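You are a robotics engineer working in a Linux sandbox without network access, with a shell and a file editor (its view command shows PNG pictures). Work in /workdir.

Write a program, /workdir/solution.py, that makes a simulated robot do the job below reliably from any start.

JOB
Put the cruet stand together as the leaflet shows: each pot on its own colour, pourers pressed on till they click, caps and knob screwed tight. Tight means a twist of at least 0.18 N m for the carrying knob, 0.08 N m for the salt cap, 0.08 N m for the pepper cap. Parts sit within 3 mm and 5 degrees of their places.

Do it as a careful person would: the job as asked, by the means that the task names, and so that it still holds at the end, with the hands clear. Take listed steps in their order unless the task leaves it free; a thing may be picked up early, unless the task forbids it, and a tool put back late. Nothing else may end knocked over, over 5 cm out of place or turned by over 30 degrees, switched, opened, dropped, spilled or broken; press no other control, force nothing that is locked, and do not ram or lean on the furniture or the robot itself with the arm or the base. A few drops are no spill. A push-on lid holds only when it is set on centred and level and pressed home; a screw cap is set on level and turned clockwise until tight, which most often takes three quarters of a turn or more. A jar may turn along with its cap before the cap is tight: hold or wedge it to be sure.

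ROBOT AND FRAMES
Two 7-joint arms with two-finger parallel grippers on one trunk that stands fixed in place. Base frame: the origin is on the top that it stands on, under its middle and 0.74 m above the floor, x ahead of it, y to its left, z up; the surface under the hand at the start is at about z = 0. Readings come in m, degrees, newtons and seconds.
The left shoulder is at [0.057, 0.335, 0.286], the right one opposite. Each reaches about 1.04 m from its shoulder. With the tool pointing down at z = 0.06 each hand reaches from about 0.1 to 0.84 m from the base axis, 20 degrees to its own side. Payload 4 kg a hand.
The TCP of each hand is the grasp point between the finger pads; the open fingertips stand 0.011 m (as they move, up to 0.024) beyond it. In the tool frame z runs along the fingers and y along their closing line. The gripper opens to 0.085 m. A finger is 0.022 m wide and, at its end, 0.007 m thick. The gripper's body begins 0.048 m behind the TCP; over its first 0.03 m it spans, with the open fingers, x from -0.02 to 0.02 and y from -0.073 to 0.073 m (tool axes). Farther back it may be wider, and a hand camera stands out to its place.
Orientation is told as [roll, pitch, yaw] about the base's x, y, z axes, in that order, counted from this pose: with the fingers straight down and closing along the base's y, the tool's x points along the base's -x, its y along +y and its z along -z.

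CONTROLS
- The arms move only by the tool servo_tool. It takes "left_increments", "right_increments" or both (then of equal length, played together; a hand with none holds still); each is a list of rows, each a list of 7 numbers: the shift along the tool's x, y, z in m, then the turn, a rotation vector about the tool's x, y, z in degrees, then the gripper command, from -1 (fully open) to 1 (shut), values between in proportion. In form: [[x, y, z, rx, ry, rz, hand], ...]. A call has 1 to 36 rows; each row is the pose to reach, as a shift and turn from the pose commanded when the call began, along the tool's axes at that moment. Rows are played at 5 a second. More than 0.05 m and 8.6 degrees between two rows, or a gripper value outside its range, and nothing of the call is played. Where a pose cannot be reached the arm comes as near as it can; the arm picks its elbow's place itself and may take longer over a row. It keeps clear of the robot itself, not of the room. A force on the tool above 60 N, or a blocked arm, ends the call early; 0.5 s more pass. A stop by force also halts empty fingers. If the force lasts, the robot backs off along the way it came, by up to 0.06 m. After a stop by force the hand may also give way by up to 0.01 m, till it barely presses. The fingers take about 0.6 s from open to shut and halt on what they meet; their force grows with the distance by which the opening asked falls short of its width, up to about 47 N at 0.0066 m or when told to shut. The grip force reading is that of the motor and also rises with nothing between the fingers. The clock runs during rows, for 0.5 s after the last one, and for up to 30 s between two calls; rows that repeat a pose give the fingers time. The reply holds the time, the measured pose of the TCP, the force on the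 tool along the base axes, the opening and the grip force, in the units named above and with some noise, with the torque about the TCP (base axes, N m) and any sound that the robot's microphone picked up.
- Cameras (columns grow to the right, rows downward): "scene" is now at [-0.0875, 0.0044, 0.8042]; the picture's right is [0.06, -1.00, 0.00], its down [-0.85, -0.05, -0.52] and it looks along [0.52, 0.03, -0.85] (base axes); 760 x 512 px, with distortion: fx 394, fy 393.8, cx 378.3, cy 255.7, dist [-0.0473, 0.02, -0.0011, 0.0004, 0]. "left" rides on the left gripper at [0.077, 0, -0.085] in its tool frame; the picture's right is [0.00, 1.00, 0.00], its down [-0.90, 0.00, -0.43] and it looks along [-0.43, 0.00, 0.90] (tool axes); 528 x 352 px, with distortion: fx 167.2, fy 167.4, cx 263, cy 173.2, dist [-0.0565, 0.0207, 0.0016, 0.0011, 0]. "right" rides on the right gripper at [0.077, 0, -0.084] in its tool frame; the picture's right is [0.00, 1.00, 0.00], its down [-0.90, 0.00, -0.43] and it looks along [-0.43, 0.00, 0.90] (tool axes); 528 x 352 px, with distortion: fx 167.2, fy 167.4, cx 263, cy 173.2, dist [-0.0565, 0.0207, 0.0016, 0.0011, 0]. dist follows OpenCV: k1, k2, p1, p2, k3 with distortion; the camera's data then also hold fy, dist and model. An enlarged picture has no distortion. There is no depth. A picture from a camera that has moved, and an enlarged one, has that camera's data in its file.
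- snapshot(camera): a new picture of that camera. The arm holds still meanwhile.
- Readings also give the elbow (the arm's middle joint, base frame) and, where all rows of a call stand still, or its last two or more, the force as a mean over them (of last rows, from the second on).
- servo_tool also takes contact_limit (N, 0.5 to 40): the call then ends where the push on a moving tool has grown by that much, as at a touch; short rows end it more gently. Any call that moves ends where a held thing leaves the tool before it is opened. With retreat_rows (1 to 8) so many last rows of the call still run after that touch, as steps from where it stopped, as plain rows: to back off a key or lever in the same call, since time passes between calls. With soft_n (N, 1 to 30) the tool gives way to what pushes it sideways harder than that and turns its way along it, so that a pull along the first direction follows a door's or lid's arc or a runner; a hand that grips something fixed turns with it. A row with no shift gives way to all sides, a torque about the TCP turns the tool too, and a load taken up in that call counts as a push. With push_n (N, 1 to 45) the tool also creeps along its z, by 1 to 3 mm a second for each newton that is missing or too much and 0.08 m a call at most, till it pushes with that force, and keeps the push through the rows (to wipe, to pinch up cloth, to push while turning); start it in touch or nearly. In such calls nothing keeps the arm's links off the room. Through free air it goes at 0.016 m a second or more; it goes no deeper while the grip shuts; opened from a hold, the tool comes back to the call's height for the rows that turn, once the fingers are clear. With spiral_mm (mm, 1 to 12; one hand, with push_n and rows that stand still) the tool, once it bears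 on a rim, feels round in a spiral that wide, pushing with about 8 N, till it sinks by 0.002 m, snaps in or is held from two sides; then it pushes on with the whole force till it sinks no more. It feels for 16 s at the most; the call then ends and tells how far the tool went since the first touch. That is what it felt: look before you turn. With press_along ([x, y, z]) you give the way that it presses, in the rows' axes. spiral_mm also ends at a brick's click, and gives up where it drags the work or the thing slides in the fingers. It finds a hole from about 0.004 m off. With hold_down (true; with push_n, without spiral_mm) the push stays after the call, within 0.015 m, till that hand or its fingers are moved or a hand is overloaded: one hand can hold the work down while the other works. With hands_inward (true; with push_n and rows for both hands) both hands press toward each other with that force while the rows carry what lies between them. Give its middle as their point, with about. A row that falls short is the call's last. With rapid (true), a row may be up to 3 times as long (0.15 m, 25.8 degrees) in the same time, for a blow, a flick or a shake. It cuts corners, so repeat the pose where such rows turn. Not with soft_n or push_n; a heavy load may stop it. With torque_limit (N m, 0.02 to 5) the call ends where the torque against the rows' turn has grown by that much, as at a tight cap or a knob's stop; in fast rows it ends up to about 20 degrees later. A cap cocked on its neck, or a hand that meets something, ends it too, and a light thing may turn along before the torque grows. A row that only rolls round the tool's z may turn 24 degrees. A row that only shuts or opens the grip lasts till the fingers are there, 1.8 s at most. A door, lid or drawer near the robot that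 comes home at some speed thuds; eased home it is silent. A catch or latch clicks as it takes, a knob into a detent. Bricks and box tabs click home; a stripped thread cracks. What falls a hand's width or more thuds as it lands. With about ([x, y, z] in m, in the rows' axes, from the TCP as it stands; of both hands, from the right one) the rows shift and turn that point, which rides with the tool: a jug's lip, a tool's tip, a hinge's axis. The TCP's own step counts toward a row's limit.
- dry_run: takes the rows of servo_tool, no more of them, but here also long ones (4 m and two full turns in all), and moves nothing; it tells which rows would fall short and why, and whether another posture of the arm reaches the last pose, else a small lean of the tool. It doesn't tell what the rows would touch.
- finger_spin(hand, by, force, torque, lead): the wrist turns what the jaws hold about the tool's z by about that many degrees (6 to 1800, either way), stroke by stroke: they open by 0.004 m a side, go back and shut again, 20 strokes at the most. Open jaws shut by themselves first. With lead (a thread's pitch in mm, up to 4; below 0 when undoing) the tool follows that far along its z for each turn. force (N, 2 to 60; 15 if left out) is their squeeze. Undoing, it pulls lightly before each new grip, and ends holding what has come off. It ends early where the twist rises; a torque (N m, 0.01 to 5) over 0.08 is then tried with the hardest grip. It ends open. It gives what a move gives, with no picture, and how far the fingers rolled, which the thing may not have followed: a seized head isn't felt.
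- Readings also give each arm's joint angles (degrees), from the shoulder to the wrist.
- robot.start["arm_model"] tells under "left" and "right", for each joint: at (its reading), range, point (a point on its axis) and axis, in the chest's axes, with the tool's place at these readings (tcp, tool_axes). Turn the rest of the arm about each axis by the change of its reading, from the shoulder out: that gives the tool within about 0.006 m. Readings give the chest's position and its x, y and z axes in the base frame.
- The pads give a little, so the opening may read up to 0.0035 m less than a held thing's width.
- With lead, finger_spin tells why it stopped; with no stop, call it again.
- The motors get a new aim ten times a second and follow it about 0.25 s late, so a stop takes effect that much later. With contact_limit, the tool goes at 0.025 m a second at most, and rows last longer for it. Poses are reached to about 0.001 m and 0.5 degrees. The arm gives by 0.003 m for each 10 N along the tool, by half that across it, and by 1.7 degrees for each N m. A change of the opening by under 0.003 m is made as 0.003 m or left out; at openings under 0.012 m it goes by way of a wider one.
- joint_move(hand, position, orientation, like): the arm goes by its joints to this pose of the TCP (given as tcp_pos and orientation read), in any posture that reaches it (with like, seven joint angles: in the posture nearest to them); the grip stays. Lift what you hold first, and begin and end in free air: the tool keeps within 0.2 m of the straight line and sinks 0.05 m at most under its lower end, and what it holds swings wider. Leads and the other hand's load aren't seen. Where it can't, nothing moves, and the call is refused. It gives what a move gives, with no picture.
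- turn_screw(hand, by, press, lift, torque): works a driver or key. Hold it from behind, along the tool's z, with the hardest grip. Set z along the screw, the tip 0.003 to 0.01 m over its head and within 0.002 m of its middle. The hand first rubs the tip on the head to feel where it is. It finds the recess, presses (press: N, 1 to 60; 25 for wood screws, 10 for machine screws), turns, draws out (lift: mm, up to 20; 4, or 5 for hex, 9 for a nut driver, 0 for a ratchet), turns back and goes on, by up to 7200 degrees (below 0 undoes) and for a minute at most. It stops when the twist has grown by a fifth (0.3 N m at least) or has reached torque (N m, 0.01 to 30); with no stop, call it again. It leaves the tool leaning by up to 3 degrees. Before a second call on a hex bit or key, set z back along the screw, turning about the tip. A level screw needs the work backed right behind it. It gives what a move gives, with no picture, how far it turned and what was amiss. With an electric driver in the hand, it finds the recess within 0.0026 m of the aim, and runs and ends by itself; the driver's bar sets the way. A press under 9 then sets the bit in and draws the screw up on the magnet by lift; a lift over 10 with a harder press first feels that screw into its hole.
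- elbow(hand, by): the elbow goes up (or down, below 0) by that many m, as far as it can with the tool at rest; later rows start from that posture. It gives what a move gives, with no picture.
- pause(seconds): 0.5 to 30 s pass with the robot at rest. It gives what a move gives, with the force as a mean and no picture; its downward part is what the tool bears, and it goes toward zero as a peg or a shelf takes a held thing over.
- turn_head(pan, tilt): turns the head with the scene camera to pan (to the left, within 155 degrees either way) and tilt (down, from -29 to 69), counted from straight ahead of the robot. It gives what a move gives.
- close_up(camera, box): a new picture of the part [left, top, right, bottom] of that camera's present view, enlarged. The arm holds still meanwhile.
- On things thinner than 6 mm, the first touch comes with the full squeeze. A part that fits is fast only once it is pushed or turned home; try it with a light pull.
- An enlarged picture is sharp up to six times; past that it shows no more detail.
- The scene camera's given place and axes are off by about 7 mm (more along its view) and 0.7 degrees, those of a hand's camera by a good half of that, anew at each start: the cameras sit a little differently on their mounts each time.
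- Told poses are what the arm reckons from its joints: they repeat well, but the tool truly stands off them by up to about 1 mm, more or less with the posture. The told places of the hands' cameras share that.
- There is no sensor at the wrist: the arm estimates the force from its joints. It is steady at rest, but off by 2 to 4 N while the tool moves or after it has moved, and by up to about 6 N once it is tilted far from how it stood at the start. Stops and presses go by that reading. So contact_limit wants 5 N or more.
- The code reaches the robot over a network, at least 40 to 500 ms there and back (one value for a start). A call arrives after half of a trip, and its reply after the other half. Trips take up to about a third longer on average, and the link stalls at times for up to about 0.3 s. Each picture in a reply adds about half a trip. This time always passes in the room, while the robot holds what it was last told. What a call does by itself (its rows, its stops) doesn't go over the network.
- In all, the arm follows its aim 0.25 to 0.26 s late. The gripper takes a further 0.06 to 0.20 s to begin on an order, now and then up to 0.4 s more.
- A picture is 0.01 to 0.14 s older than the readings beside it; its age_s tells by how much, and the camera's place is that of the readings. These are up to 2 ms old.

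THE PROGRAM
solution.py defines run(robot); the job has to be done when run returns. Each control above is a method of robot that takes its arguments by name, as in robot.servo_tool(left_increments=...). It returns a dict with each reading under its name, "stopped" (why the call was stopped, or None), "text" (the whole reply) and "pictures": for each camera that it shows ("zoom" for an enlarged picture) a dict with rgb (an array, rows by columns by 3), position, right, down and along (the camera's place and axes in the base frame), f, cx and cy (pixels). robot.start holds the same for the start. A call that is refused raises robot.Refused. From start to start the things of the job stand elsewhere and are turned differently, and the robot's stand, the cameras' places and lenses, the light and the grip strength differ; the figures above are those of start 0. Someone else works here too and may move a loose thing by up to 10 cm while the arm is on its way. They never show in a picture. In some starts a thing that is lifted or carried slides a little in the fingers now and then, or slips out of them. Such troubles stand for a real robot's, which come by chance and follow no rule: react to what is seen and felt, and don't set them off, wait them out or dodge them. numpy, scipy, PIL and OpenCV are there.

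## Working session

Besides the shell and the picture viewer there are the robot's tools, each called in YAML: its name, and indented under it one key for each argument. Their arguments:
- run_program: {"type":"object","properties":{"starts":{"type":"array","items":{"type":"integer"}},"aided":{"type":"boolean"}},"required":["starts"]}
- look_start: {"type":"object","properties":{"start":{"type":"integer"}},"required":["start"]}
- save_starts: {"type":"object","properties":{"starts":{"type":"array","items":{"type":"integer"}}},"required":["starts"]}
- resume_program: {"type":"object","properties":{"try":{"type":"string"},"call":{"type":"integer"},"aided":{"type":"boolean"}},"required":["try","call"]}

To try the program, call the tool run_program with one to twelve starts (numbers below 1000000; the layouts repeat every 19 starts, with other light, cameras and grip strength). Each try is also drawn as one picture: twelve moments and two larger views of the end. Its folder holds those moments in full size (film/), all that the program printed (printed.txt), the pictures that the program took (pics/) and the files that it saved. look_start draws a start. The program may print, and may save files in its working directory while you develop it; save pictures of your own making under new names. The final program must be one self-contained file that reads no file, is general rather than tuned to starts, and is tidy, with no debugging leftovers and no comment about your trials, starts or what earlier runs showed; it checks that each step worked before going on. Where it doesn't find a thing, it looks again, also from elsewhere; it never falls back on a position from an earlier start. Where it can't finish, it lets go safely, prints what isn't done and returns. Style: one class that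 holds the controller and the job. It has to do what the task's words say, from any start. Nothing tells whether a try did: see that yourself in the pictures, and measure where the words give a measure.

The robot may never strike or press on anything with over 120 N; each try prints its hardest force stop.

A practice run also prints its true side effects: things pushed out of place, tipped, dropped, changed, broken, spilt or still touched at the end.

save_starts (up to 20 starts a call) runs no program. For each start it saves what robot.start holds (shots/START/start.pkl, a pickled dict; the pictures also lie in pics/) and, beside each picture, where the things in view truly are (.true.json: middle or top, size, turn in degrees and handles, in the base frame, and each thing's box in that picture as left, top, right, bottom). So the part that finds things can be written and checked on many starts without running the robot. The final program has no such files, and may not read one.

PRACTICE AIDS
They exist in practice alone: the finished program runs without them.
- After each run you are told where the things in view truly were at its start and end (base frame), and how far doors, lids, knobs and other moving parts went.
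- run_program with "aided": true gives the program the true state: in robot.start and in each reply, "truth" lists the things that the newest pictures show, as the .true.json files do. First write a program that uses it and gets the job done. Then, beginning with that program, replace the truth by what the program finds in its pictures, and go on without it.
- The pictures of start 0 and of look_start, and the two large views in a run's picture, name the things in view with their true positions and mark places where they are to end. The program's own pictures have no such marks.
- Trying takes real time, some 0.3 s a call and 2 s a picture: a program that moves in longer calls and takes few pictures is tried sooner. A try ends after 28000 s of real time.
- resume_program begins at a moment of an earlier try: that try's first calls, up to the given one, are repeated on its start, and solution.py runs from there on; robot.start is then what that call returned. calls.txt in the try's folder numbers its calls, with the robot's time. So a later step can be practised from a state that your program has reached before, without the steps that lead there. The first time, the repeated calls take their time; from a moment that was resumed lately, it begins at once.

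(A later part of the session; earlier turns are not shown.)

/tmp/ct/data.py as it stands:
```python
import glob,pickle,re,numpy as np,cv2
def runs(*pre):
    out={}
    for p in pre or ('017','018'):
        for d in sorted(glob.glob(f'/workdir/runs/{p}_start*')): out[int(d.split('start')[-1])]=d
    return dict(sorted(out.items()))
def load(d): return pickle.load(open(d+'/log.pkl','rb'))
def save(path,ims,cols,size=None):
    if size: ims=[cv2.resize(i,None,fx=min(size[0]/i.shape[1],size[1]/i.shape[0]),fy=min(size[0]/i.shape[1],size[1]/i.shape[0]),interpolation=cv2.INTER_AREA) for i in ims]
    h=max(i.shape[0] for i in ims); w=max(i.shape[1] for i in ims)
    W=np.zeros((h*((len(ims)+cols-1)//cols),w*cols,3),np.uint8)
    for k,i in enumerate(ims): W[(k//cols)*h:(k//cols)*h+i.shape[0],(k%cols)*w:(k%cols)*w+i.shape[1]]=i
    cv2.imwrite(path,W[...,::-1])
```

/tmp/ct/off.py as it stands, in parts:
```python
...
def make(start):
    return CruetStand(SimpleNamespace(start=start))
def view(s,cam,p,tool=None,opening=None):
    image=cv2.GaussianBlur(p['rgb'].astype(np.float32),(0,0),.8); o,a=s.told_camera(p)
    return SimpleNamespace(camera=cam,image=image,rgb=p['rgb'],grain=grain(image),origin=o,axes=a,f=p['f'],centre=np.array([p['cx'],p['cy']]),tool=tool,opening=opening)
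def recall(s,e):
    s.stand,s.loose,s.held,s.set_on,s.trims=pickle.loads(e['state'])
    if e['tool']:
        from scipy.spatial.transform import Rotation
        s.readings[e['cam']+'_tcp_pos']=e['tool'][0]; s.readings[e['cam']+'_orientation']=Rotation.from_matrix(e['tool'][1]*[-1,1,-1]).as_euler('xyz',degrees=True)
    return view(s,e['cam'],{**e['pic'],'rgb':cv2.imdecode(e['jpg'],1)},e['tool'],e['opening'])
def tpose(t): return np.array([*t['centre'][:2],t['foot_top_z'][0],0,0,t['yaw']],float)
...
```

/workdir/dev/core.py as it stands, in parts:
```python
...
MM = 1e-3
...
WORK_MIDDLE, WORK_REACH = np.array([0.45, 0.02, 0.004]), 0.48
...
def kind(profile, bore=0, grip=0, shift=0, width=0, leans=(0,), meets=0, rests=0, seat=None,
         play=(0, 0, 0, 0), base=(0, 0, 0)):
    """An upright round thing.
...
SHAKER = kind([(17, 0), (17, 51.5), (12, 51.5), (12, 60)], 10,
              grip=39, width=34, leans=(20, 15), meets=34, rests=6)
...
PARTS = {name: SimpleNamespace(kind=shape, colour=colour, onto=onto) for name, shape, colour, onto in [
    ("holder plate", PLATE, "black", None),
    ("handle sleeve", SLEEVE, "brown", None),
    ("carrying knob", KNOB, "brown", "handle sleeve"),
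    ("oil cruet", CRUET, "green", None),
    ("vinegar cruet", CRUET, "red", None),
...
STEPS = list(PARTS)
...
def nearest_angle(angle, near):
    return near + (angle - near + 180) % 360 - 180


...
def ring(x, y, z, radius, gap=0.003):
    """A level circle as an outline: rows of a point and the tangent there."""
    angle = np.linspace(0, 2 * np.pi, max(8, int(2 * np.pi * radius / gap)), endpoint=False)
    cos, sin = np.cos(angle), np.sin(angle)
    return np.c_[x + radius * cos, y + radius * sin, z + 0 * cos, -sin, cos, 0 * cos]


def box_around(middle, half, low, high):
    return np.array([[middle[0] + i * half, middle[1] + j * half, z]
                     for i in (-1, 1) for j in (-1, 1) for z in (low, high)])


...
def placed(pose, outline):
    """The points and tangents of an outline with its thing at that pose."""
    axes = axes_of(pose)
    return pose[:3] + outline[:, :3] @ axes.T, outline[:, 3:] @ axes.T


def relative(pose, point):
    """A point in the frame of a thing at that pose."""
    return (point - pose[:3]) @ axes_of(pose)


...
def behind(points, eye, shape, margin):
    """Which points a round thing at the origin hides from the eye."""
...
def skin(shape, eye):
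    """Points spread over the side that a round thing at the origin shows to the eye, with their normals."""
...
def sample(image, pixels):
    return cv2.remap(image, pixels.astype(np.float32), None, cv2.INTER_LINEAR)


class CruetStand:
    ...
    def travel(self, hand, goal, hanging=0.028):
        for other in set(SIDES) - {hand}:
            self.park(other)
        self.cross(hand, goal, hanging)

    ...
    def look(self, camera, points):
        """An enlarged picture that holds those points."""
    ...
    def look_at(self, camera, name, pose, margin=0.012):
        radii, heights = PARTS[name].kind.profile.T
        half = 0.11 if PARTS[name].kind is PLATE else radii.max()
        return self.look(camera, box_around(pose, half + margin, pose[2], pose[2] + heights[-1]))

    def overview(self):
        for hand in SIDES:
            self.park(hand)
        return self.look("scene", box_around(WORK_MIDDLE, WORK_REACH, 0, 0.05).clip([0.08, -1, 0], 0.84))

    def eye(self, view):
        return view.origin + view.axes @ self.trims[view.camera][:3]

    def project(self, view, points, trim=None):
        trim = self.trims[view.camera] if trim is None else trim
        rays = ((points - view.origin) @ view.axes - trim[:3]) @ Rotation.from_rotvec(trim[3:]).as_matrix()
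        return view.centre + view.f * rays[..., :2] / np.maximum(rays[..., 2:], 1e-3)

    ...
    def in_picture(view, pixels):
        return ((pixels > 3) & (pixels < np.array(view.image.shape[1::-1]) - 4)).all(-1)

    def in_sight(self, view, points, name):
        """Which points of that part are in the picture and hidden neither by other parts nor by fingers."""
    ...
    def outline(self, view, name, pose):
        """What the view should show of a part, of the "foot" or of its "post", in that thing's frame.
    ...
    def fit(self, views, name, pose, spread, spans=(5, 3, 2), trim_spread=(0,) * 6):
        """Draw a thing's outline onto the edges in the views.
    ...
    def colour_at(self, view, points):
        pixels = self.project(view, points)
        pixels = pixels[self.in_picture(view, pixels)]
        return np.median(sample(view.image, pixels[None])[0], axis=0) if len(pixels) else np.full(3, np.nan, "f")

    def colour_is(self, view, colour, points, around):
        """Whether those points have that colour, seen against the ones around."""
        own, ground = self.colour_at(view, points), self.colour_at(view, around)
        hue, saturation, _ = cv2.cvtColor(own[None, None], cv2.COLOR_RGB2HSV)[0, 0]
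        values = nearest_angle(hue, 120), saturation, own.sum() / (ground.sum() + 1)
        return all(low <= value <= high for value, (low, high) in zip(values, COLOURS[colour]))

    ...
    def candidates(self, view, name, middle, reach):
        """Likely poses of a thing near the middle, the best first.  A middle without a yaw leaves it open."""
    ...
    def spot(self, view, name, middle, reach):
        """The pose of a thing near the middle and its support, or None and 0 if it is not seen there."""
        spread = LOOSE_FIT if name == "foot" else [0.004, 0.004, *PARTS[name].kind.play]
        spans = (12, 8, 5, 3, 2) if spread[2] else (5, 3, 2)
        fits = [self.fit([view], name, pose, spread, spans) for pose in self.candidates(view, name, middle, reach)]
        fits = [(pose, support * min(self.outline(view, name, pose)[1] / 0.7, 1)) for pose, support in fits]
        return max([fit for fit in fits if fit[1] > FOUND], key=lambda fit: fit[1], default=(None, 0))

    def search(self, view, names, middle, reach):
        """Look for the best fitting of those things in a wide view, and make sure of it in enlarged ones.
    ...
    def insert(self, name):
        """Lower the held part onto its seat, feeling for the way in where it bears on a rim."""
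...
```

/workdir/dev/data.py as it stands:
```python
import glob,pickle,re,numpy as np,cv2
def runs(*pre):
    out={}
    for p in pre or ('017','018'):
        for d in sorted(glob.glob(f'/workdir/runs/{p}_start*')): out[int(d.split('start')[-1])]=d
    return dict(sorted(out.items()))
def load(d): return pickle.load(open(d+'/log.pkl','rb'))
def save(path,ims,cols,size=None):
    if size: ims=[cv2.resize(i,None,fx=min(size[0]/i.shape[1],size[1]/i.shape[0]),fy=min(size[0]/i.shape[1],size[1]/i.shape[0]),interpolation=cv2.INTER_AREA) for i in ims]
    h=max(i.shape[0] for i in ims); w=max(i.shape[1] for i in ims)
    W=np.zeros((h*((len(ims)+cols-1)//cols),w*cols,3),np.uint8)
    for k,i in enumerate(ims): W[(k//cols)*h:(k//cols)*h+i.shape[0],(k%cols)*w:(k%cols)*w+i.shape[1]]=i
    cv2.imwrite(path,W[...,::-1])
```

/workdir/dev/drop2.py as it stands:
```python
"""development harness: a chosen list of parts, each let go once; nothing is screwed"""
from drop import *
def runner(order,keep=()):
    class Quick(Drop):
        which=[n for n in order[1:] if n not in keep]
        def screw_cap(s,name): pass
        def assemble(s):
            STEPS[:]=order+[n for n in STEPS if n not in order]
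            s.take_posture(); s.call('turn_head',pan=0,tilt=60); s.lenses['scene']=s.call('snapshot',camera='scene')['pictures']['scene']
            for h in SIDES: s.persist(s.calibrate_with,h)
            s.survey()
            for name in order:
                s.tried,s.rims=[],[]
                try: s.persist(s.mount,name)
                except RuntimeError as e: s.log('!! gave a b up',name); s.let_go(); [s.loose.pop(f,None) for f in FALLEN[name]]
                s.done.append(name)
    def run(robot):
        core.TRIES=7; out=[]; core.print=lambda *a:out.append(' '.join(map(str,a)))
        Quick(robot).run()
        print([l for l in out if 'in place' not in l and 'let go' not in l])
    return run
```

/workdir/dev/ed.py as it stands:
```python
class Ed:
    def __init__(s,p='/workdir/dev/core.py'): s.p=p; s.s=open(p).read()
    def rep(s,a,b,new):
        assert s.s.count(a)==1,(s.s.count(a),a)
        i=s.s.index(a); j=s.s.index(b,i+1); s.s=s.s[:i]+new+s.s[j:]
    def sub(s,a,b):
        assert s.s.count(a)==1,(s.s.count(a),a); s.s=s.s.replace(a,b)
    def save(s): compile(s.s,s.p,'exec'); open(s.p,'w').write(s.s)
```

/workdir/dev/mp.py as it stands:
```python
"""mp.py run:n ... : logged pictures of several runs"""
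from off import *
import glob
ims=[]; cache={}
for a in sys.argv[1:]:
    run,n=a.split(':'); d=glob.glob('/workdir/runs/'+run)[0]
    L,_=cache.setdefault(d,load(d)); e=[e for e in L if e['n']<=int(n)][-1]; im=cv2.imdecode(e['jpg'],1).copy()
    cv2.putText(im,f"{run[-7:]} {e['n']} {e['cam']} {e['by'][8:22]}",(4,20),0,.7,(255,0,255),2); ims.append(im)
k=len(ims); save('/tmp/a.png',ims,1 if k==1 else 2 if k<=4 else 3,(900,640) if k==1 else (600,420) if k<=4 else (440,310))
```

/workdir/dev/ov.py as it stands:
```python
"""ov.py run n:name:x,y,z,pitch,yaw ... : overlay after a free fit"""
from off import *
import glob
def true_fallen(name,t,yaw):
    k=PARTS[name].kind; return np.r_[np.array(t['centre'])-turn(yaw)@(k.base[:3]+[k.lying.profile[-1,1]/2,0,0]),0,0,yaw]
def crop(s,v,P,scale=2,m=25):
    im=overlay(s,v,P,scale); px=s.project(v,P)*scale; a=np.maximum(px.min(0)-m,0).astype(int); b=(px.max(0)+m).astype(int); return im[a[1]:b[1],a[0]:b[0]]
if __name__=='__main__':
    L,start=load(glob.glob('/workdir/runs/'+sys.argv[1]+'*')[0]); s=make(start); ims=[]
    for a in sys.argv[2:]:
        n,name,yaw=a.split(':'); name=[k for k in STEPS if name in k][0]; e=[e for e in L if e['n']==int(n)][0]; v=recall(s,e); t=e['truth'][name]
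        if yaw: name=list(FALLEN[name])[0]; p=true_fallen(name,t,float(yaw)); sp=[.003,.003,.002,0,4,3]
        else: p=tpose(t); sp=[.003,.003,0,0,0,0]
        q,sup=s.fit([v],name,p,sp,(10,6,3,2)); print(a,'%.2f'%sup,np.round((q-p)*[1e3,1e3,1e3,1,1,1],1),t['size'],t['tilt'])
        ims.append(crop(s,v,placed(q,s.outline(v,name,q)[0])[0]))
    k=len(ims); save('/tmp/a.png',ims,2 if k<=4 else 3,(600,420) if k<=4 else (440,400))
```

run_program:
  starts: [4,5]
  aided: true

```text
start 4: the program ran to its end; ended at 1245 s after 594 calls; force stops 0; side effects: none; picture: runs/033_start4/film.png
truly, at the start (base frame, m): cruet stand foot middle [0.48, 0.07, 0.079], turned 90.0 degrees; holder plate middle [0.437, -0.19, 0.012], turned 90.0 degrees; handle sleeve middle [0.4, 0.4, 0.054], turned 90.0 degrees; oil cruet middle [0.553, -0.252, 0.059], turned 90.0 degrees; vinegar cruet middle [0.553, -0.128, 0.059], turned 90.0 degrees; salt shaker middle [0.47, 0.26, 0.034], turned 90.0 degrees; pepper shaker middle [0.457, 0.341, 0.034], turned -155.0 degrees; piri-piri bottle middle [0.4, 0.26, 0.047], turned 90.0 degrees; toothpick pot middle [0.4, 0.33, 0.041], turned 90.0 degrees; carrying knob middle [0.533, 0.416, 0.019], turned 115.0 degrees; oil pourer middle [0.613, -0.218, 0.023], turned 90.0 degrees; vinegar pourer middle [0.613, -0.162, 0.023], turned 90.0 degrees; salt cap middle [0.581, 0.197, 0.007], turned -96.0 degrees; pepper cap middle [0.525, 0.324, 0.011], turned 86.0 degrees; cruet tray middle [0.505, -0.19, 0.006], turned 90.0 degrees; shaker tray middle [0.505, 0.33, 0.013], turned 90.0 degrees
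truly, at the end (base frame, m): cruet stand foot middle [0.48, 0.07, 0.079], turned 90.0 degrees; holder plate middle [0.48, 0.071, 0.041], turned 90.0 degrees; handle sleeve middle [0.4, 0.4, 0.054], turned 90.0 degrees; oil cruet middle [0.553, -0.252, 0.059], turned 90.0 degrees; vinegar cruet middle [0.553, -0.128, 0.059], turned 90.0 degrees; salt shaker middle [0.516, 0.043, 0.036], turned 7.0 degrees; pepper shaker middle [0.515, 0.096, 0.036], turned -98.0 degrees; piri-piri bottle middle [0.4, 0.26, 0.047], turned 90.0 degrees; toothpick pot middle [0.515, 0.147, 0.043], turned 79.0 degrees; carrying knob middle [0.533, 0.416, 0.019], turned 115.0 degrees; oil pourer middle [0.613, -0.218, 0.023], turned 90.0 degrees; vinegar pourer middle [0.613, -0.162, 0.023], turned 90.0 degrees; salt cap middle [0.566, 0.143, 0.007], turned -94.0 degrees; pepper cap middle [0.515, 0.096, 0.069], turned 63.0 degrees; shaker tray middle [0.505, 0.33, 0.013], turned 90.0 degrees; cruet tray middle [0.505, -0.19, 0.006], turned 90.0 degrees
['the salt cap is not seen from above: trying again', 'the salt cap is not seen from above: trying again', 'the salt cap is not seen from above: trying again', 'the salt cap is not seen from above: trying again', 'the salt cap is not seen from above: trying again', 'the pepper cap lies upside down: trying again', 'not done: handle sleeve, carrying knob, oil cruet, vinegar cruet, oil pourer, vinegar pourer, piri-piri bottle']

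start 5: the program ran to its end; ended at 1008 s after 480 calls; force stops 0; side effects: none; picture: runs/033_start5/film.png
truly, at the start (base frame, m): cruet stand foot middle [0.482, -0.041, 0.079], turned 88.0 degrees; holder plate middle [0.437, -0.29, 0.012], turned 90.0 degrees; handle sleeve middle [0.4, 0.307, 0.054], turned 88.0 degrees; oil cruet middle [0.553, -0.352, 0.059], turned 90.0 degrees; vinegar cruet middle [0.553, -0.228, 0.059], turned 90.0 degrees; salt shaker middle [0.464, 0.164, 0.034], turned 88.0 degrees; pepper shaker middle [0.455, 0.225, 0.034], turned -174.0 degrees; piri-piri bottle middle [0.394, 0.167, 0.047], turned 88.0 degrees; toothpick pot middle [0.397, 0.237, 0.041], turned 88.0 degrees; carrying knob middle [0.524, 0.308, 0.019], turned 111.0 degrees; oil pourer middle [0.613, -0.318, 0.023], turned 90.0 degrees; vinegar pourer middle [0.613, -0.262, 0.023], turned 90.0 degrees; salt cap middle [0.539, 0.161, 0.011], turned 88.0 degrees; pepper cap middle [0.542, 0.231, 0.011], turned 88.0 degrees; shaker tray middle [0.502, 0.233, 0.013], turned 88.0 degrees; cruet stand leaflet middle [0.211, -0.033, 0.133], turned 84.0 degrees
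truly, at the end (base frame, m): cruet stand foot middle [0.482, -0.041, 0.079], turned 88.0 degrees; holder plate middle [0.482, -0.041, 0.038], turned 86.0 degrees; handle sleeve middle [0.4, 0.307, 0.054], turned 85.0 degrees; oil cruet middle [0.553, -0.352, 0.059], turned 90.0 degrees; vinegar cruet middle [0.553, -0.228, 0.059], turned 90.0 degrees; salt shaker middle [0.516, -0.069, 0.036], turned 71.0 degrees; pepper shaker middle [0.519, -0.017, 0.036], turned -115.0 degrees; piri-piri bottle middle [0.394, 0.167, 0.047], turned 88.0 degrees; toothpick pot middle [0.523, 0.034, 0.043], turned -61.0 degrees; carrying knob middle [0.524, 0.308, 0.019], turned 111.0 degrees; oil pourer middle [0.613, -0.318, 0.023], turned 90.0 degrees; vinegar pourer middle [0.613, -0.262, 0.023], turned 90.0 degrees; salt cap middle [0.532, 0.223, 0.019], turned 56.0 degrees; pepper cap middle [0.539, 0.238, 0.011], turned 87.0 degrees; cruet tray middle [0.505, -0.29, 0.006], turned 90.0 degrees; shaker tray middle [0.502, 0.233, 0.013], turned 88.0 degrees
['the pepper shaker is not where it was: trying again', 'the pepper cap is not where it was: trying again', 'the pepper cap is not to be seen: trying again', 'not done: handle sleeve, carrying knob, oil cruet, vinegar cruet, oil pourer, vinegar pourer, piri-piri bottle']
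```

```bash
cd /workdir; cp dev/core_029.py solution.py; python dev/sum.py 033 | cut -c1-3000
```

```text
## 033_start4 salt cap@145 !!salt cap up 76 tip 18 -> [0.566, 0.143, 0.007] tilt 0@162 !!let go@162; salt cap@163 !!the salt cap is not seen from above@211; salt cap@211 !!the salt cap is not seen from above@257; salt cap@257 !!the salt cap is not seen from above@303; salt cap@303 !!the salt cap is not seen from above@349; salt cap@349 !!the salt cap is not seen from above@398; salt cap@398 !!the salt cap is not seen from above@445 !!up salt cap@445; pepp cap@445 !!pepper cap up 83 tip -17 -> [0.522, 0.325, 0.011] tilt 180@462 !!let go@462; pepp cap@463 !!the pepper cap lies upside down@470; pepp cap@470 !!over pepper cap@488; toot pot@510 !!toothpick pot up 75 tip -17 -> [0.457, 0.267, 0.02] tilt 91@530 !!let go@530; toot pot@531 !!over toothpick pot@571 same@575[0,0/0]> T[0,4/1] SLID@580[1,3/0]> T[0,3/1] t.50(0.3)@591 t.49(0.3)@591
## 033_start5 pepp shak@113 p.05(79.4)@121 p.06(79.5)@121 !!the pepper shaker is not where it was@121; pepp shak@123 SLID@138[1,4/0]> T[2,4/0]; salt cap@154 !!salt cap up 85 tip 22 -> [0.543, 0.163, 0.011] tilt 0@174 !!let go@174; salt cap@175 !!salt cap up 83 tip 13 -> [0.558, 0.196, 0.011] tilt 0@200 !!let go@200; salt cap@201 !!salt cap up 70 tip 20 -> [0.532, 0.223, 0.019] tilt 35@227 !!let go@227; salt cap@228 c.47(293.9)@289 c.50(293.7)@292; pepp cap@292 p.20(5.6)@311 p.18(5.3)@311 !!the pepper cap is not where it was@311; pepp cap@313 !!the pepper cap is not to be seen@355; pepp cap@355 c.31(254.4)@408 c.37(254.5)@411; toot pot@411 !!toothpick pot up 54 tip 14 -> [0.265, 0.212, 0.017] tilt 90@430 !!let go@430; toot pot@431 !!over toothpick pot@459
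```

```bash
cd /workdir/dev; cmp ../solution.py core_029.py && echo fallback-in-place; awk '$1>=163 && $1<=211' ../runs/033_start4/dev.txt | grep -v "  \. " | grep -v "spot look_from_above.*\(pourer\|cruet\|knob\|sleeve\|pot\|bottle\)" | cut -c1-140 | head -40
```

```text
fallback-in-place
163 410 == mount salt cap
167 417   spot search 167 salt cap sup 0.00 
168 417   spot search 168 salt cap sup 0.46 err [291.2, 89.4] z4 tilt 0
169 417   spot search 169 salt cap sup 0.00 
170 417   spot search 170 overturned salt cap sup 0.00 
171 417   spot search 171 overturned salt cap sup 0.42 err [291.3, 97.0] z4 tilt 0
172 417   spot search 172 overturned salt cap sup 0.42 err [295.1, -143.1] z4 tilt 0
172 417  plan salt cap slide 0 left 20 138
176 432   spot look_from_above 176 salt cap sup 0.00 
177 432   spot search 177 salt cap sup 0.00 
178 432   spot search 178 salt cap sup 0.00 
179 432   spot search 179 salt cap sup 0.00 
183 440   spot search 183 salt cap sup 0.00 
184 440   spot search 184 salt cap sup 0.47 err [294.3, 97.9] z4 tilt 0
185 440   spot search 185 salt cap sup 0.00 
189 449   spot look_from_above 189 salt cap sup 0.00 
190 449   spot search 190 salt cap sup 0.00 
191 449   spot search 191 salt cap sup 0.00 
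192 449   spot search 192 salt cap sup 0.00 
196 458   spot search 196 salt cap sup 0.00 
197 458   spot search 197 salt cap sup 0.45 err [290.9, 89.2] z4 tilt 0
198 458   spot search 198 salt cap sup 0.00 
202 467   spot look_from_above 202 salt cap sup 0.00 
203 467   spot search 203 salt cap sup 0.00 
204 467   spot search 204 salt cap sup 0.00 
205 467   spot search 205 salt cap sup 0.00 
209 475   spot search 209 salt cap sup 0.00 
210 475   spot search 210 salt cap sup 0.47 err [291.2, 89.4] z4 tilt 0
211 475   spot search 211 salt cap sup 0.00 
211 475 !! trouble salt cap the salt cap is not seen from above
211 475 == mount salt cap
```

```bash
cd /workdir/dev; python mp.py 033_start4:166 033_start4:168 033_start4:175 033_start4:157
```

```text
(no output)
```

View /tmp/a.png

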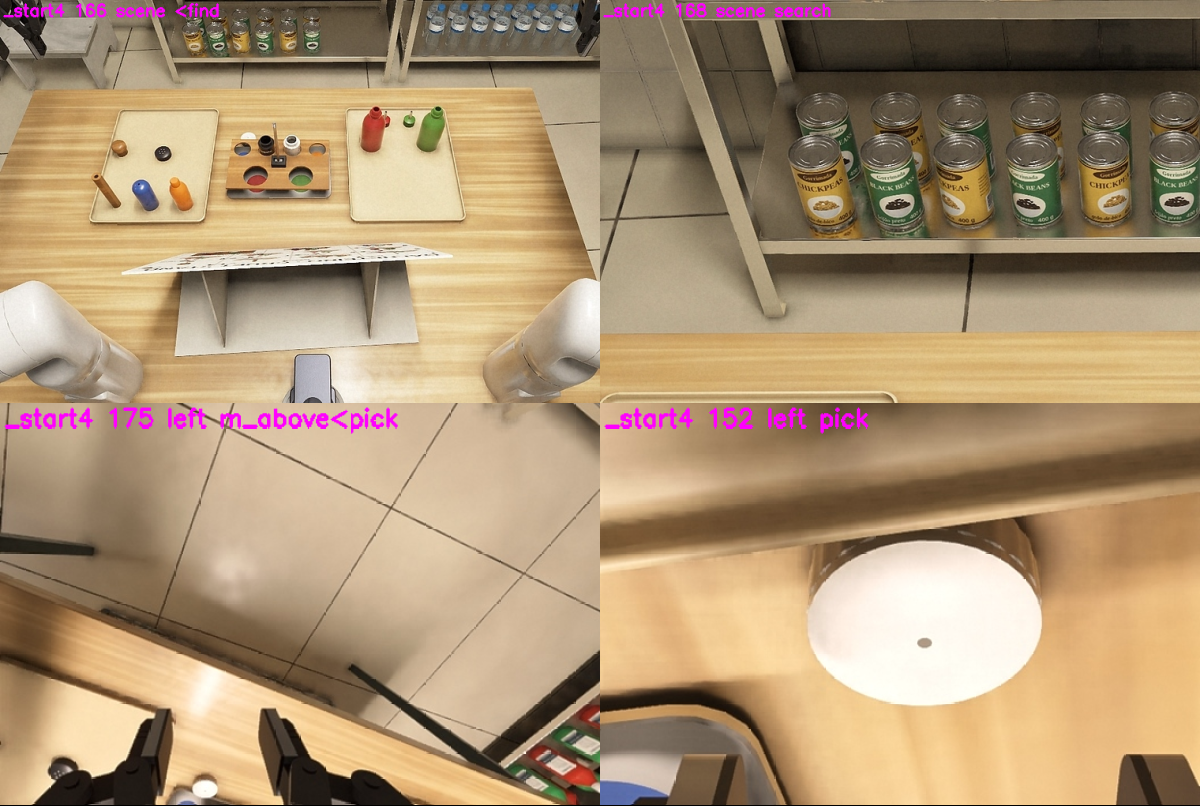

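```bash
cd /workdir; python - <<'E'
import glob,re,collections,numpy as np
T=collections.defaultdict(list); F=collections.defaultdict(list)
for d in sorted(glob.glob('runs/02[6-8]_*')+glob.glob('runs/03*')):
    try: lines=open(d+'/dev.txt').read().splitlines()
    except Exception: continue
    survey=True
    for l in lines:
        if '== mount' in l: survey=False
        m=re.search(r'spot search \d+ (.*?) sup (\S+) err \[(.*?), (.*?)\]',l)
        if m and not m[1].startswith(('fallen','nose','overt')):
            (T if np.hypot(float(m[3]),float(m[4]))<15 else F)[m[1],survey].append(float(m[2]))
for k in sorted(T):
    if k[1]: v=np.array(T[k]); print('true ',k[0].ljust(17),len(v),'min %.2f  <.55: %d  <.6: %d'%(v.min(),(v<.55).sum(),(v<.6).sum()))
for k in sorted(F): v=np.array(F[k]); print('false',k,len(v),np.sort(v)[::-1][:8])
E
```

```text
true  carrying knob     29 min 0.68  <.55: 0  <.6: 0
true  foot              54 min 0.91  <.55: 0  <.6: 0
true  handle sleeve     28 min 0.78  <.55: 0  <.6: 0
true  holder plate      29 min 0.91  <.55: 0  <.6: 0
true  oil cruet         29 min 0.55  <.55: 0  <.6: 4
true  oil pourer        22 min 0.64  <.55: 0  <.6: 0
true  pepper cap        29 min 0.77  <.55: 0  <.6: 0
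true  pepper shaker     29 min 0.44  <.55: 9  <.6: 17
true  piri-piri bottle  29 min 0.57  <.55: 0  <.6: 4
true  salt cap          29 min 0.75  <.55: 0  <.6: 0
true  salt shaker       29 min 0.61  <.55: 0  <.6: 0
true  toothpick pot     29 min 0.61  <.55: 0  <.6: 0
true  vinegar cruet     29 min 0.57  <.55: 0  <.6: 4
true  vinegar pourer    4 min 0.56  <.55: 0  <.6: 1
false ('foot', True) 6 [0.97 0.96 0.95 0.95 0.95 0.92]
false ('salt cap', False) 32 [0.53 0.51 0.5  0.49 0.49 0.48 0.48 0.48]
false ('vinegar pourer', True) 5 [0.78 0.74 0.67 0.67 0.64]
```

```bash
cd /workdir; for d in runs/02[6-8]_* runs/03*; do awk '/== mount/{exit} /spot search.*vinegar pourer sup 0.[4-9]/{print FILENAME,$0}' $d/dev.txt; done | cut -c1-130; grep -h "spot search.* foot" runs/03*/dev.txt | awk '{gsub(/[\[\],]/,""); if ($10*$10+$11*$11>200) print}' | head -3
```

```text
runs/026_start4/dev.txt 54 147   spot search 54 vinegar pourer sup 0.60 err [-0.5, 1.6] z0 tilt 0
runs/026_start8/dev.txt 51 135   spot search 51 vinegar pourer sup 0.64 err [38.7, -38.9] z0 tilt 0
runs/027_start15/dev.txt 52 132   spot search 52 vinegar pourer sup 0.64 err [-2.3, 0.8] z0 tilt 0
runs/027_start16/dev.txt 51 127   spot search 51 vinegar pourer sup 0.68 err [-0.6, -0.4] z0 tilt 0
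runs/027_start18/dev.txt 63 167   spot search 63 vinegar pourer sup 0.56 err [-1.6, 0.4] z0 tilt 0
runs/027_start19/dev.txt 51 128   spot search 51 vinegar pourer sup 0.67 err [39.4, -38.6] z0 tilt 0
runs/030_start103/dev.txt 50 130   spot search 50 vinegar pourer sup 0.67 err [37.9, -41.4] z0 tilt 0
runs/031_start103/dev.txt 52 123   spot search 52 vinegar pourer sup 0.78 err [38.8, -41.2] z0 tilt 0
runs/032_start0/dev.txt 57 134   spot search 57 vinegar pourer sup 0.74 err [38.9, -40.0] z0 tilt 0
8 20   spot search 8 foot sup 0.95 err -21.3 5.8 z-9 tilt 0 yaw -0.1
8 19   spot search 8 foot sup 0.95 err -13.8 3.2 z3 tilt 0 yaw -0.2
8 19   spot search 8 foot sup 0.97 err 15.5 -2.4 z-1 tilt 0 yaw 0.3awk: fatal: cannot open file `runs/028_start24/dev.txt' for reading: No such file or directory
awk: fatal: cannot open file `runs/028_start26/dev.txt' for reading: No such file or directory
```

```bash
cd /workdir/dev; python - <<'E'
from ed import Ed
e=Ed()
e.rep('# The share of an outline','\n\n\ndef turn','''# The share of an outline that has to lie on edges: where it is expected, elsewhere, and to end a search.
SURE, FOUND, CERTAIN = 0.3, 0.42, 0.6''')
e.rep('    def search(self','    def shows_mouth','''    def search(self, view, names, middle, reach):
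        """Look for the best fitting of those things in a wide view, and make sure of it in enlarged ones.

        Returns its pose under its name, or nothing, and its support.
        """
        found, best = {}, FOUND
        for name in names:
            for pose in self.candidates(view, name, middle, reach):
                doubt = 0.15 * sum(np.linalg.norm(pose[:2] - place[:2]) < 0.02 for place in self.false_leads)
                close = self.look_at(view.camera, "holder plate" if name == "foot" else name, pose, 0.02)
                pose, support = self.spot(close, name, pose, 0.012)
                if support - doubt > max(best, 0 if name in ("foot", *STEPS) else CERTAIN):
                    found, best = {name: pose}, support - doubt
                if support - doubt > CERTAIN:
                    break
        return found, best

    def find(self, names, height):
        """Search from the head and, as long as that leaves a doubt, from the hands over the table."""
        found, best = self.search(self.overview(), names, np.r_[WORK_MIDDLE[:2], height], WORK_REACH)
        for x, y in [(0.5, 0), (0.5, -0.25), (0.6, -0.2), (0.3, 0.1), (0.5, 0.25), (0.45, 0.4)]:
            if best <= CERTAIN:
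                hand, middle = "left" if y > 0.15 else "right", np.array([x, y, height])
                self.travel(hand, np.r_[x, y, 0.32, self.bearing(hand, middle), 0])
                other, support = self.search(self.look(hand, box_around(middle, 0.22, 0, 0.1)), names, middle, 0.2)
                if support > best:
                    found, best = other, support
        if not found:
            raise RuntimeError(f"the {names[0]} is not to be seen")
        return found

''')
e.sub('''self.loose |= self.search(view, [name], WORK_MIDDLE, WORK_REACH)''','''self.loose |= self.search(view, [name], WORK_MIDDLE, WORK_REACH)[0]''')
e.sub('''            self.loose |= self.search(wide, [name], place[:3], 0.14) or''','''            self.false_leads.append(place)
            self.loose |= self.search(wide, [name], place[:3], 0.14)[0] or''')
e.sub('''        for _ in range(3):
            place = self.loose[name]
            bearing = self.bearing(hand, place)
            outward = np.degrees(np.arctan2(*(place - self.stand)[1::-1]))
            heading = np.clip(nearest_angle(outward, bearing), bearing - 115, bearing + 115)
''','''        for aside in (0, 40, -40):
            place = self.loose[name]
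            bearing = self.bearing(hand, place)
            outward = np.degrees(np.arctan2(*(place - self.stand)[1::-1]))
            heading = np.clip(nearest_angle(outward + aside, bearing), bearing - 115, bearing + 115)
''')
e.sub('''        self.tried = []  # places''','''        self.false_leads = []  # places at which the present part was not seen from above
        self.tried = []  # places''')
e.sub('''            self.tried, self.rims, self.run_down = [], [], 0''','''            self.false_leads, self.tried, self.rims, self.run_down = [], [], [], 0''')
e.sub('''        return self.colour_is(view, PARTS[name].colour, placed(pose, skin(shape, eye))[0], placed(pose, around)[0])''',
'''        points = placed(pose, skin(shape, eye))[0]
        return self.colour_is(view, PARTS[name].colour, points[self.in_sight(view, points, name)],
                              placed(pose, around)[0])''')
e.save()
E
sed -i 's/s.tried,s.rims=\[\],\[\]/s.tried,s.rims,s.false_leads=[],[],[]/' drop2.py; grep -n "FOUND_FALLEN" *.py | grep -v core_0; cat c1.py | head -30
```

```text
from off import *
import glob,collections
from multiprocessing import Pool
def one(d):
    L,start=load(d); s=make(start); out=[]
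    for e in L:
        if not any(k in e['by'] for k in('look_from_above','overview','search')): continue
        v=recall(s,e)
        if s.stand is None: continue
        for name in PARTS:
            t=e['truth'].get(name)
            if name in s.set_on or not t or name=='holder plate' or t['foot_top_z'][0]>.006: continue
            p=tpose(t)
            if not s.in_picture(v,s.project(v,box_around(p,.03,0,t['size'][2]))).all(): continue
            if s.outline(v,name,p)[1]<.7: continue
            p,sup=s.fit([v],name,p,[.004,.004,0,0,0,0])
            if sup<.42: continue
            def ci(view,colour,points,around):
                own,g=s.colour_at(view,points),s.colour_at(view,around); h,sa,_=cv2.cvtColor(own[None,None],cv2.COLOR_RGB2HSV)[0,0]
                out.append((name,e['cam']=='scene',nearest_angle(h,120),sa,own.sum()/(g.sum()+1),d[-8:],e['n']))
            s.colour_is=ci; s.looks_like(v,name,p)
    return out
ds=[d for d in glob.glob('/workdir/runs/02[5-7]_start*') if glob.glob(d+'/log.pkl')]
with Pool(4) as P: R=sum(P.map(one,ds),[])
for name in PARTS:
    for sc in (0,1):
        a=np.array([r[2:5] for r in R if r[0]==name and r[1]==sc])
        if len(a): print('%-17s %s n%3d'%(name,'scene' if sc else 'hand ',len(a)),*[np.round(np.percentile(a[:,i],[0,3,97,100]),2 if i else 0).tolist() for i in range(3)],COLOURS[PARTS[name].colour] if sc else '')
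for r in R:
    if (r[0]=='pepper shaker' and (r[4]>.5 or r[3]>.45)) or (r[0]=='salt shaker' and r[4]<.8) or (r[0]=='toothpick pot' and r[3]<.33): print(r[0],r[1],np.round(r[2:5],2),*r[5:])
```

```bash
cd /workdir/dev; sed -i 's/for name in PARTS:/for name in STEPS:/g; s/Pool(4)/Pool(2)/' c1.py; time python c1.py 2>&1 | cut -c1-190 | head -40
```

```text
handle sleeve     hand  n 16 [28.0, 28.0, 34.0, 34.0] [0.48, 0.49, 0.67, 0.7] [0.31, 0.36, 0.62, 0.64] 
handle sleeve     scene n 83 [27.0, 28.0, 33.0, 35.0] [0.39, 0.46, 0.68, 0.68] [0.46, 0.46, 0.76, 0.79] ((15, 45), (0.38, 0.8), (0, 0.95))
carrying knob     hand  n 53 [25.0, 26.0, 32.0, 33.0] [0.51, 0.54, 0.67, 0.68] [0.45, 0.45, 0.6, 0.61] 
carrying knob     scene n130 [29.0, 29.0, 33.0, 35.0] [0.51, 0.55, 0.65, 0.66] [0.54, 0.55, 0.62, 0.63] ((15, 45), (0.38, 0.8), (0, 0.95))
oil cruet         hand  n 38 [58.0, 61.0, 89.0, 90.0] [0.48, 0.49, 0.6, 0.62] [0.47, 0.48, 0.58, 0.59] 
oil cruet         scene n 89 [69.0, 70.0, 84.0, 87.0] [0.48, 0.49, 0.57, 0.59] [0.4, 0.41, 0.49, 0.49] ((48, 150), (0.3, 1), (0, 1.3))
vinegar cruet     hand  n 50 [5.0, 6.0, 15.0, 15.0] [0.59, 0.61, 0.74, 0.76] [0.41, 0.43, 0.57, 0.58] 
vinegar cruet     scene n 88 [6.0, 6.0, 10.0, 11.0] [0.66, 0.67, 0.73, 0.74] [0.4, 0.41, 0.47, 0.48] ((-25, 22), (0.45, 1), (0, 1.3))
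oil pourer        hand  n 87 [75.0, 78.0, 98.0, 99.0] [0.42, 0.42, 0.58, 0.63] [0.36, 0.42, 0.61, 0.62] 
oil pourer        scene n 93 [13.0, 18.0, 96.0, 97.0] [0.38, 0.39, 0.61, 0.63] [0.43, 0.45, 0.61, 0.62] ((48, 150), (0.3, 1), (0, 1.3))
vinegar pourer    hand  n110 [3.0, 3.0, 9.0, 10.0] [0.52, 0.55, 0.73, 0.77] [0.42, 0.43, 0.55, 0.57] 
vinegar pourer    scene n 42 [5.0, 6.0, 11.0, 12.0] [0.62, 0.62, 0.73, 0.75] [0.5, 0.51, 0.89, 0.94] ((-25, 22), (0.45, 1), (0, 1.3))
salt shaker       hand  n 36 [29.0, 29.0, 165.0, 197.0] [0.02, 0.03, 0.31, 0.32] [0.7, 0.73, 1.21, 1.21] 
salt shaker       scene n131 [26.0, 28.0, 42.0, 46.0] [0.1, 0.13, 0.26, 0.28] [0.9, 0.91, 0.98, 1.01] ((-60, 300), (0, 0.42), (0.62, 9))
pepper shaker     hand  n 78 [9.0, 13.0, 74.0, 174.0] [0.01, 0.03, 0.37, 0.52] [0.17, 0.18, 1.01, 1.04] 
pepper shaker     scene n142 [30.0, 32.0, 41.0, 45.0] [0.25, 0.28, 0.44, 0.45] [0.32, 0.33, 0.46, 0.48] ((-60, 300), (0, 0.55), (0, 0.6))
salt cap          hand  n 83 [-6.0, 10.0, 195.0, 200.0] [0.0, 0.01, 0.12, 0.12] [1.1, 1.12, 1.34, 1.35] 
salt cap          scene n103 [-24.0, 17.0, 176.0, 189.0] [0.0, 0.0, 0.08, 0.09] [1.15, 1.15, 1.31, 1.31] ((-60, 300), (0, 0.42), (0.62, 9))
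pepper cap        hand  n116 [-12.0, 6.0, 222.0, 279.0] [0.0, 0.02, 0.32, 0.35] [0.23, 0.24, 0.38, 0.4] 
pepper cap        scene n137 [-24.0, -11.0, 42.0, 51.0] [0.02, 0.04, 0.27, 0.31] [0.26, 0.27, 0.35, 0.36] ((-60, 300), (0, 0.55), (0, 0.6))
piri-piri bottle  hand  n 90 [21.0, 23.0, 31.0, 32.0] [0.71, 0.72, 0.8, 0.82] [0.43, 0.45, 0.69, 0.71] 
piri-piri bottle  scene n 99 [24.0, 25.0, 29.0, 30.0] [0.75, 0.75, 0.8, 0.81] [0.56, 0.56, 0.67, 0.68] ((15, 42), (0.6, 1), (0, 1.3))
toothpick pot     hand  n126 [217.0, 220.0, 235.0, 244.0] [0.26, 0.32, 0.61, 0.63] [0.39, 0.42, 0.59, 0.61] 
toothpick pot     scene n110 [220.0, 221.0, 230.0, 234.0] [0.34, 0.37, 0.61, 0.63] [0.5, 0.52, 0.61, 0.62] ((195, 260), (0.25, 1), (0, 1.3))
salt shaker False [35.99  0.26  0.7 ] _start16 84
pepper shaker False [43.54  0.09  0.69] _start16 84
salt shaker False [39.4   0.17  0.77] _start16 109
pepper shaker False [6.302e+01 3.000e-02 1.020e+00] _start16 109
salt shaker False [37.59  0.18  0.77] _start16 117
pepper shaker False [1.187e+02 1.000e-02 1.010e+00] _start16 117
salt shaker False [35.35  0.2   0.75] _start16 121
pepper shaker False [42.57  0.14  0.71] 6_start6 92
pepper shaker False [4.209e+01 4.000e-02 9.000e-01] 6_start6 118
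pepper shaker False [41.31  0.33  0.52] _start12 91
pepper shaker False [4.553e+01 4.000e-02 9.900e-01] _start12 117
toothpick pot False [223.53   0.31   0.47] _start12 353
pepper shaker False [46.36  0.19  0.55] _start22 89
pepper shaker False [33.15  0.04  0.77] _start22 114
pepper shaker False [51.98  0.06  0.76] _start22 124
salt shaker False [38.62  0.2   0.73] _start22 128
real	0m31.771s
user	1m0.323s
sys	0m0.582s
```

```bash
cd /workdir/dev; python - <<'E'
from off import *
from ov import crop
ims=[]
for run,n in [('027_start16',109),('027_start16',117),('026_start6',118),('027_start22',124)]:
    L,start=load('/workdir/runs/'+run); s=make(start); e=[e for e in L if e['n']==n][0]; v=recall(s,e); name='pepper shaker'; p=tpose(e['truth'][name])
    P=placed(p,skin(SHAKER,relative(p,s.eye(v))))[0]; print(e['by'],s.in_sight(v,P,name).mean())
    ims.append(crop(s,v,P,3,120))
save('/tmp/a.png',ims,4,(330,330))
E
```

```text
look_from_above<pick 1.0
look_from_above<pick 1.0
look_from_above<pick 1.0
look_from_above<pick 1.0
```

View /tmp/a.png

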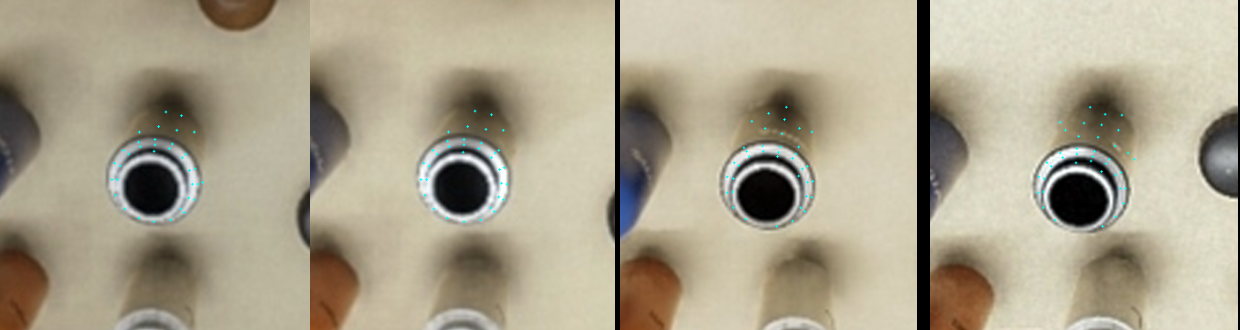

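```bash
cd /workdir/dev; awk '/def colour_at/,/def vacant/' core_029.py; grep -n "def skin" -A14 core_029.py
```

```text
    def colour_at(self, view, points):
        pixels = self.project(view, points)
        pixels = pixels[self.in_picture(view, pixels)]
        return np.median(sample(view.image, pixels[None])[0], axis=0) if len(pixels) else np.full(3, np.nan, "f")

    def colour_is(self, view, colour, points, around):
        """Whether those points have that colour, seen against the ones around."""
        own, ground = self.colour_at(view, points), self.colour_at(view, around)
        hue, saturation, _ = cv2.cvtColor(own[None, None], cv2.COLOR_RGB2HSV)[0, 0]
        values = nearest_angle(hue, 120), saturation, own.sum() / (ground.sum() + 1)
        return all(low <= value <= high for value, (low, high) in zip(values, COLOURS[colour]))

    def looks_like(self, view, name, pose):
        """Whether a thing at that pose has the colours of that part."""
        if name == "foot":
            green, red, orange, _, _, blue = [
                self.colour_at(view, placed(pose, ring(x * MM, y * MM, 0.006, 0.012))[0])
                for x, y, _, _ in SPOTS.values()]
            return (green - red) @ [-1, 1, 0] > 35 or (blue - orange) @ [-1, 0, 1] > 70
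        shape, eye = PARTS[name].kind, self.eye(view) - pose[:3]
        if shape is PLATE:
            return np.linalg.norm(pose[:2] - self.stand[:2]) > 0.08
        radius, height, outward, upward, _ = surface(shape, 0.002)
        spokes = ring(0, 0, 0, 1, np.pi / 8)[:, None, :3]
        points = (radius[:, None] * spokes + height[:, None] * UP).reshape(-1, 3)
        normals = (outward[:, None] * spokes + upward[:, None] * UP).reshape(-1, 3)
        weight = (normals * unit(eye - points)).sum(1).clip(0) ** 2 * np.hypot(*points[:, :2].T)
        weight = np.cumsum(weight * ~behind(points, eye, shape, -0.0004))
        points = points[np.searchsorted(weight, np.linspace(0.01, 0.99, 40) * weight[-1])]
        around = ring(0, 0, 0, radius.max() + 0.015)[:, :3]
        around = around[~behind(around, eye, shape, 0.002)]
        return self.colour_is(view, PARTS[name].colour, pose[:3] + points, pose[:3] + around)

    def vacant(self, name, pose):
```

```bash
cd /workdir/dev; cat > c2.py <<'E'
from off import *
import glob,collections
from multiprocessing import Pool
NAMES=['salt shaker','pepper shaker','salt cap','pepper cap']
def one(d):
    L,start=load(d); s=make(start); out=[]
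    for e in L:
        if not any(k in e['by'] for k in('look_from_above','overview','search')): continue
        v=recall(s,e)
        if s.stand is None: continue
        for name in NAMES:
            t=e['truth'].get(name)
            if name in s.set_on or not t or t['foot_top_z'][0]>.006 or t['tilt']>5: continue
            p=tpose(t); k=PARTS[name].kind
            if not s.in_picture(v,s.project(v,box_around(p,.03,0,t['size'][2]))).all(): continue
            if s.outline(v,name,p)[1]<.7: continue
            p,sup=s.fit([v],name,p,[.004,.004,0,0,0,0])
            if sup<.42: continue
            eye=relative(p,s.eye(v)); ar=ring(0,0,0,.032); ar=ar[~behind(ar[:,:3],eye,k,.002)]; g=s.colour_at(v,placed(p,ar)[0]).sum()
            row=[]
            for kk in (k,kind(np.vstack([k.profile/MM,(0,k.profile[-1,1]/MM+1e-3)]))):
                P=placed(p,skin(kk,eye))[0]; P=P[s.in_sight(v,P,name)]; b=sample(v.image,s.project(v,P)[None])[0].sum(1)/g
                row+=list(np.percentile(b,[15,30,50]))
            out.append((name,e['cam']=='scene',*row))
    return out
ds=[d for d in glob.glob('/workdir/runs/02[5-7]_start*')+glob.glob('/workdir/runs/03[23]_start*') if glob.glob(d+'/log.pkl')]
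with Pool(2) as P: R=sum(P.map(one,ds),[])
for name in NAMES:
    for sc in (0,1):
        a=np.array([r[2:] for r in R if r[0]==name and r[1]==sc]); f=np.min if 'salt' in name else np.max
        print('%-14s %s n%3d'%(name,'scene' if sc else 'hand ',len(a)),f(a,0).round(2))
E
python c2.py
```

```text
salt shaker    hand  n 60 [0.55 0.63 0.69 0.16 0.2  0.47]
salt shaker    scene n187 [0.64 0.76 0.9  0.3  0.42 0.68]
pepper shaker  hand  n143 [0.85 0.95 1.05 0.13 0.46 0.84]
pepper shaker  scene n240 [0.33 0.4  0.49 0.22 0.27 0.39]
salt cap       hand  n202 [0.68 1.02 1.03 0.69 1.02 1.03]
salt cap       scene n239 [0.58 0.96 1.02 0.75 0.96 1.02]
pepper cap     hand  n221 [0.29 0.42 1.06 0.28 0.44 1.15]
pepper cap     scene n282 [0.28 0.32 1.   0.29 0.41 1.16]
```

```bash
cd /workdir; cat > solution.py <<'E'
import sys; sys.path.insert(0,'/workdir/dev')
from drop2 import runner
run=runner(['holder plate','handle sleeve','carrying knob','oil cruet','vinegar cruet','oil pourer','vinegar pourer'],keep=('carrying knob',))
E
python -c "import solution"
```

```text
(no output)
```

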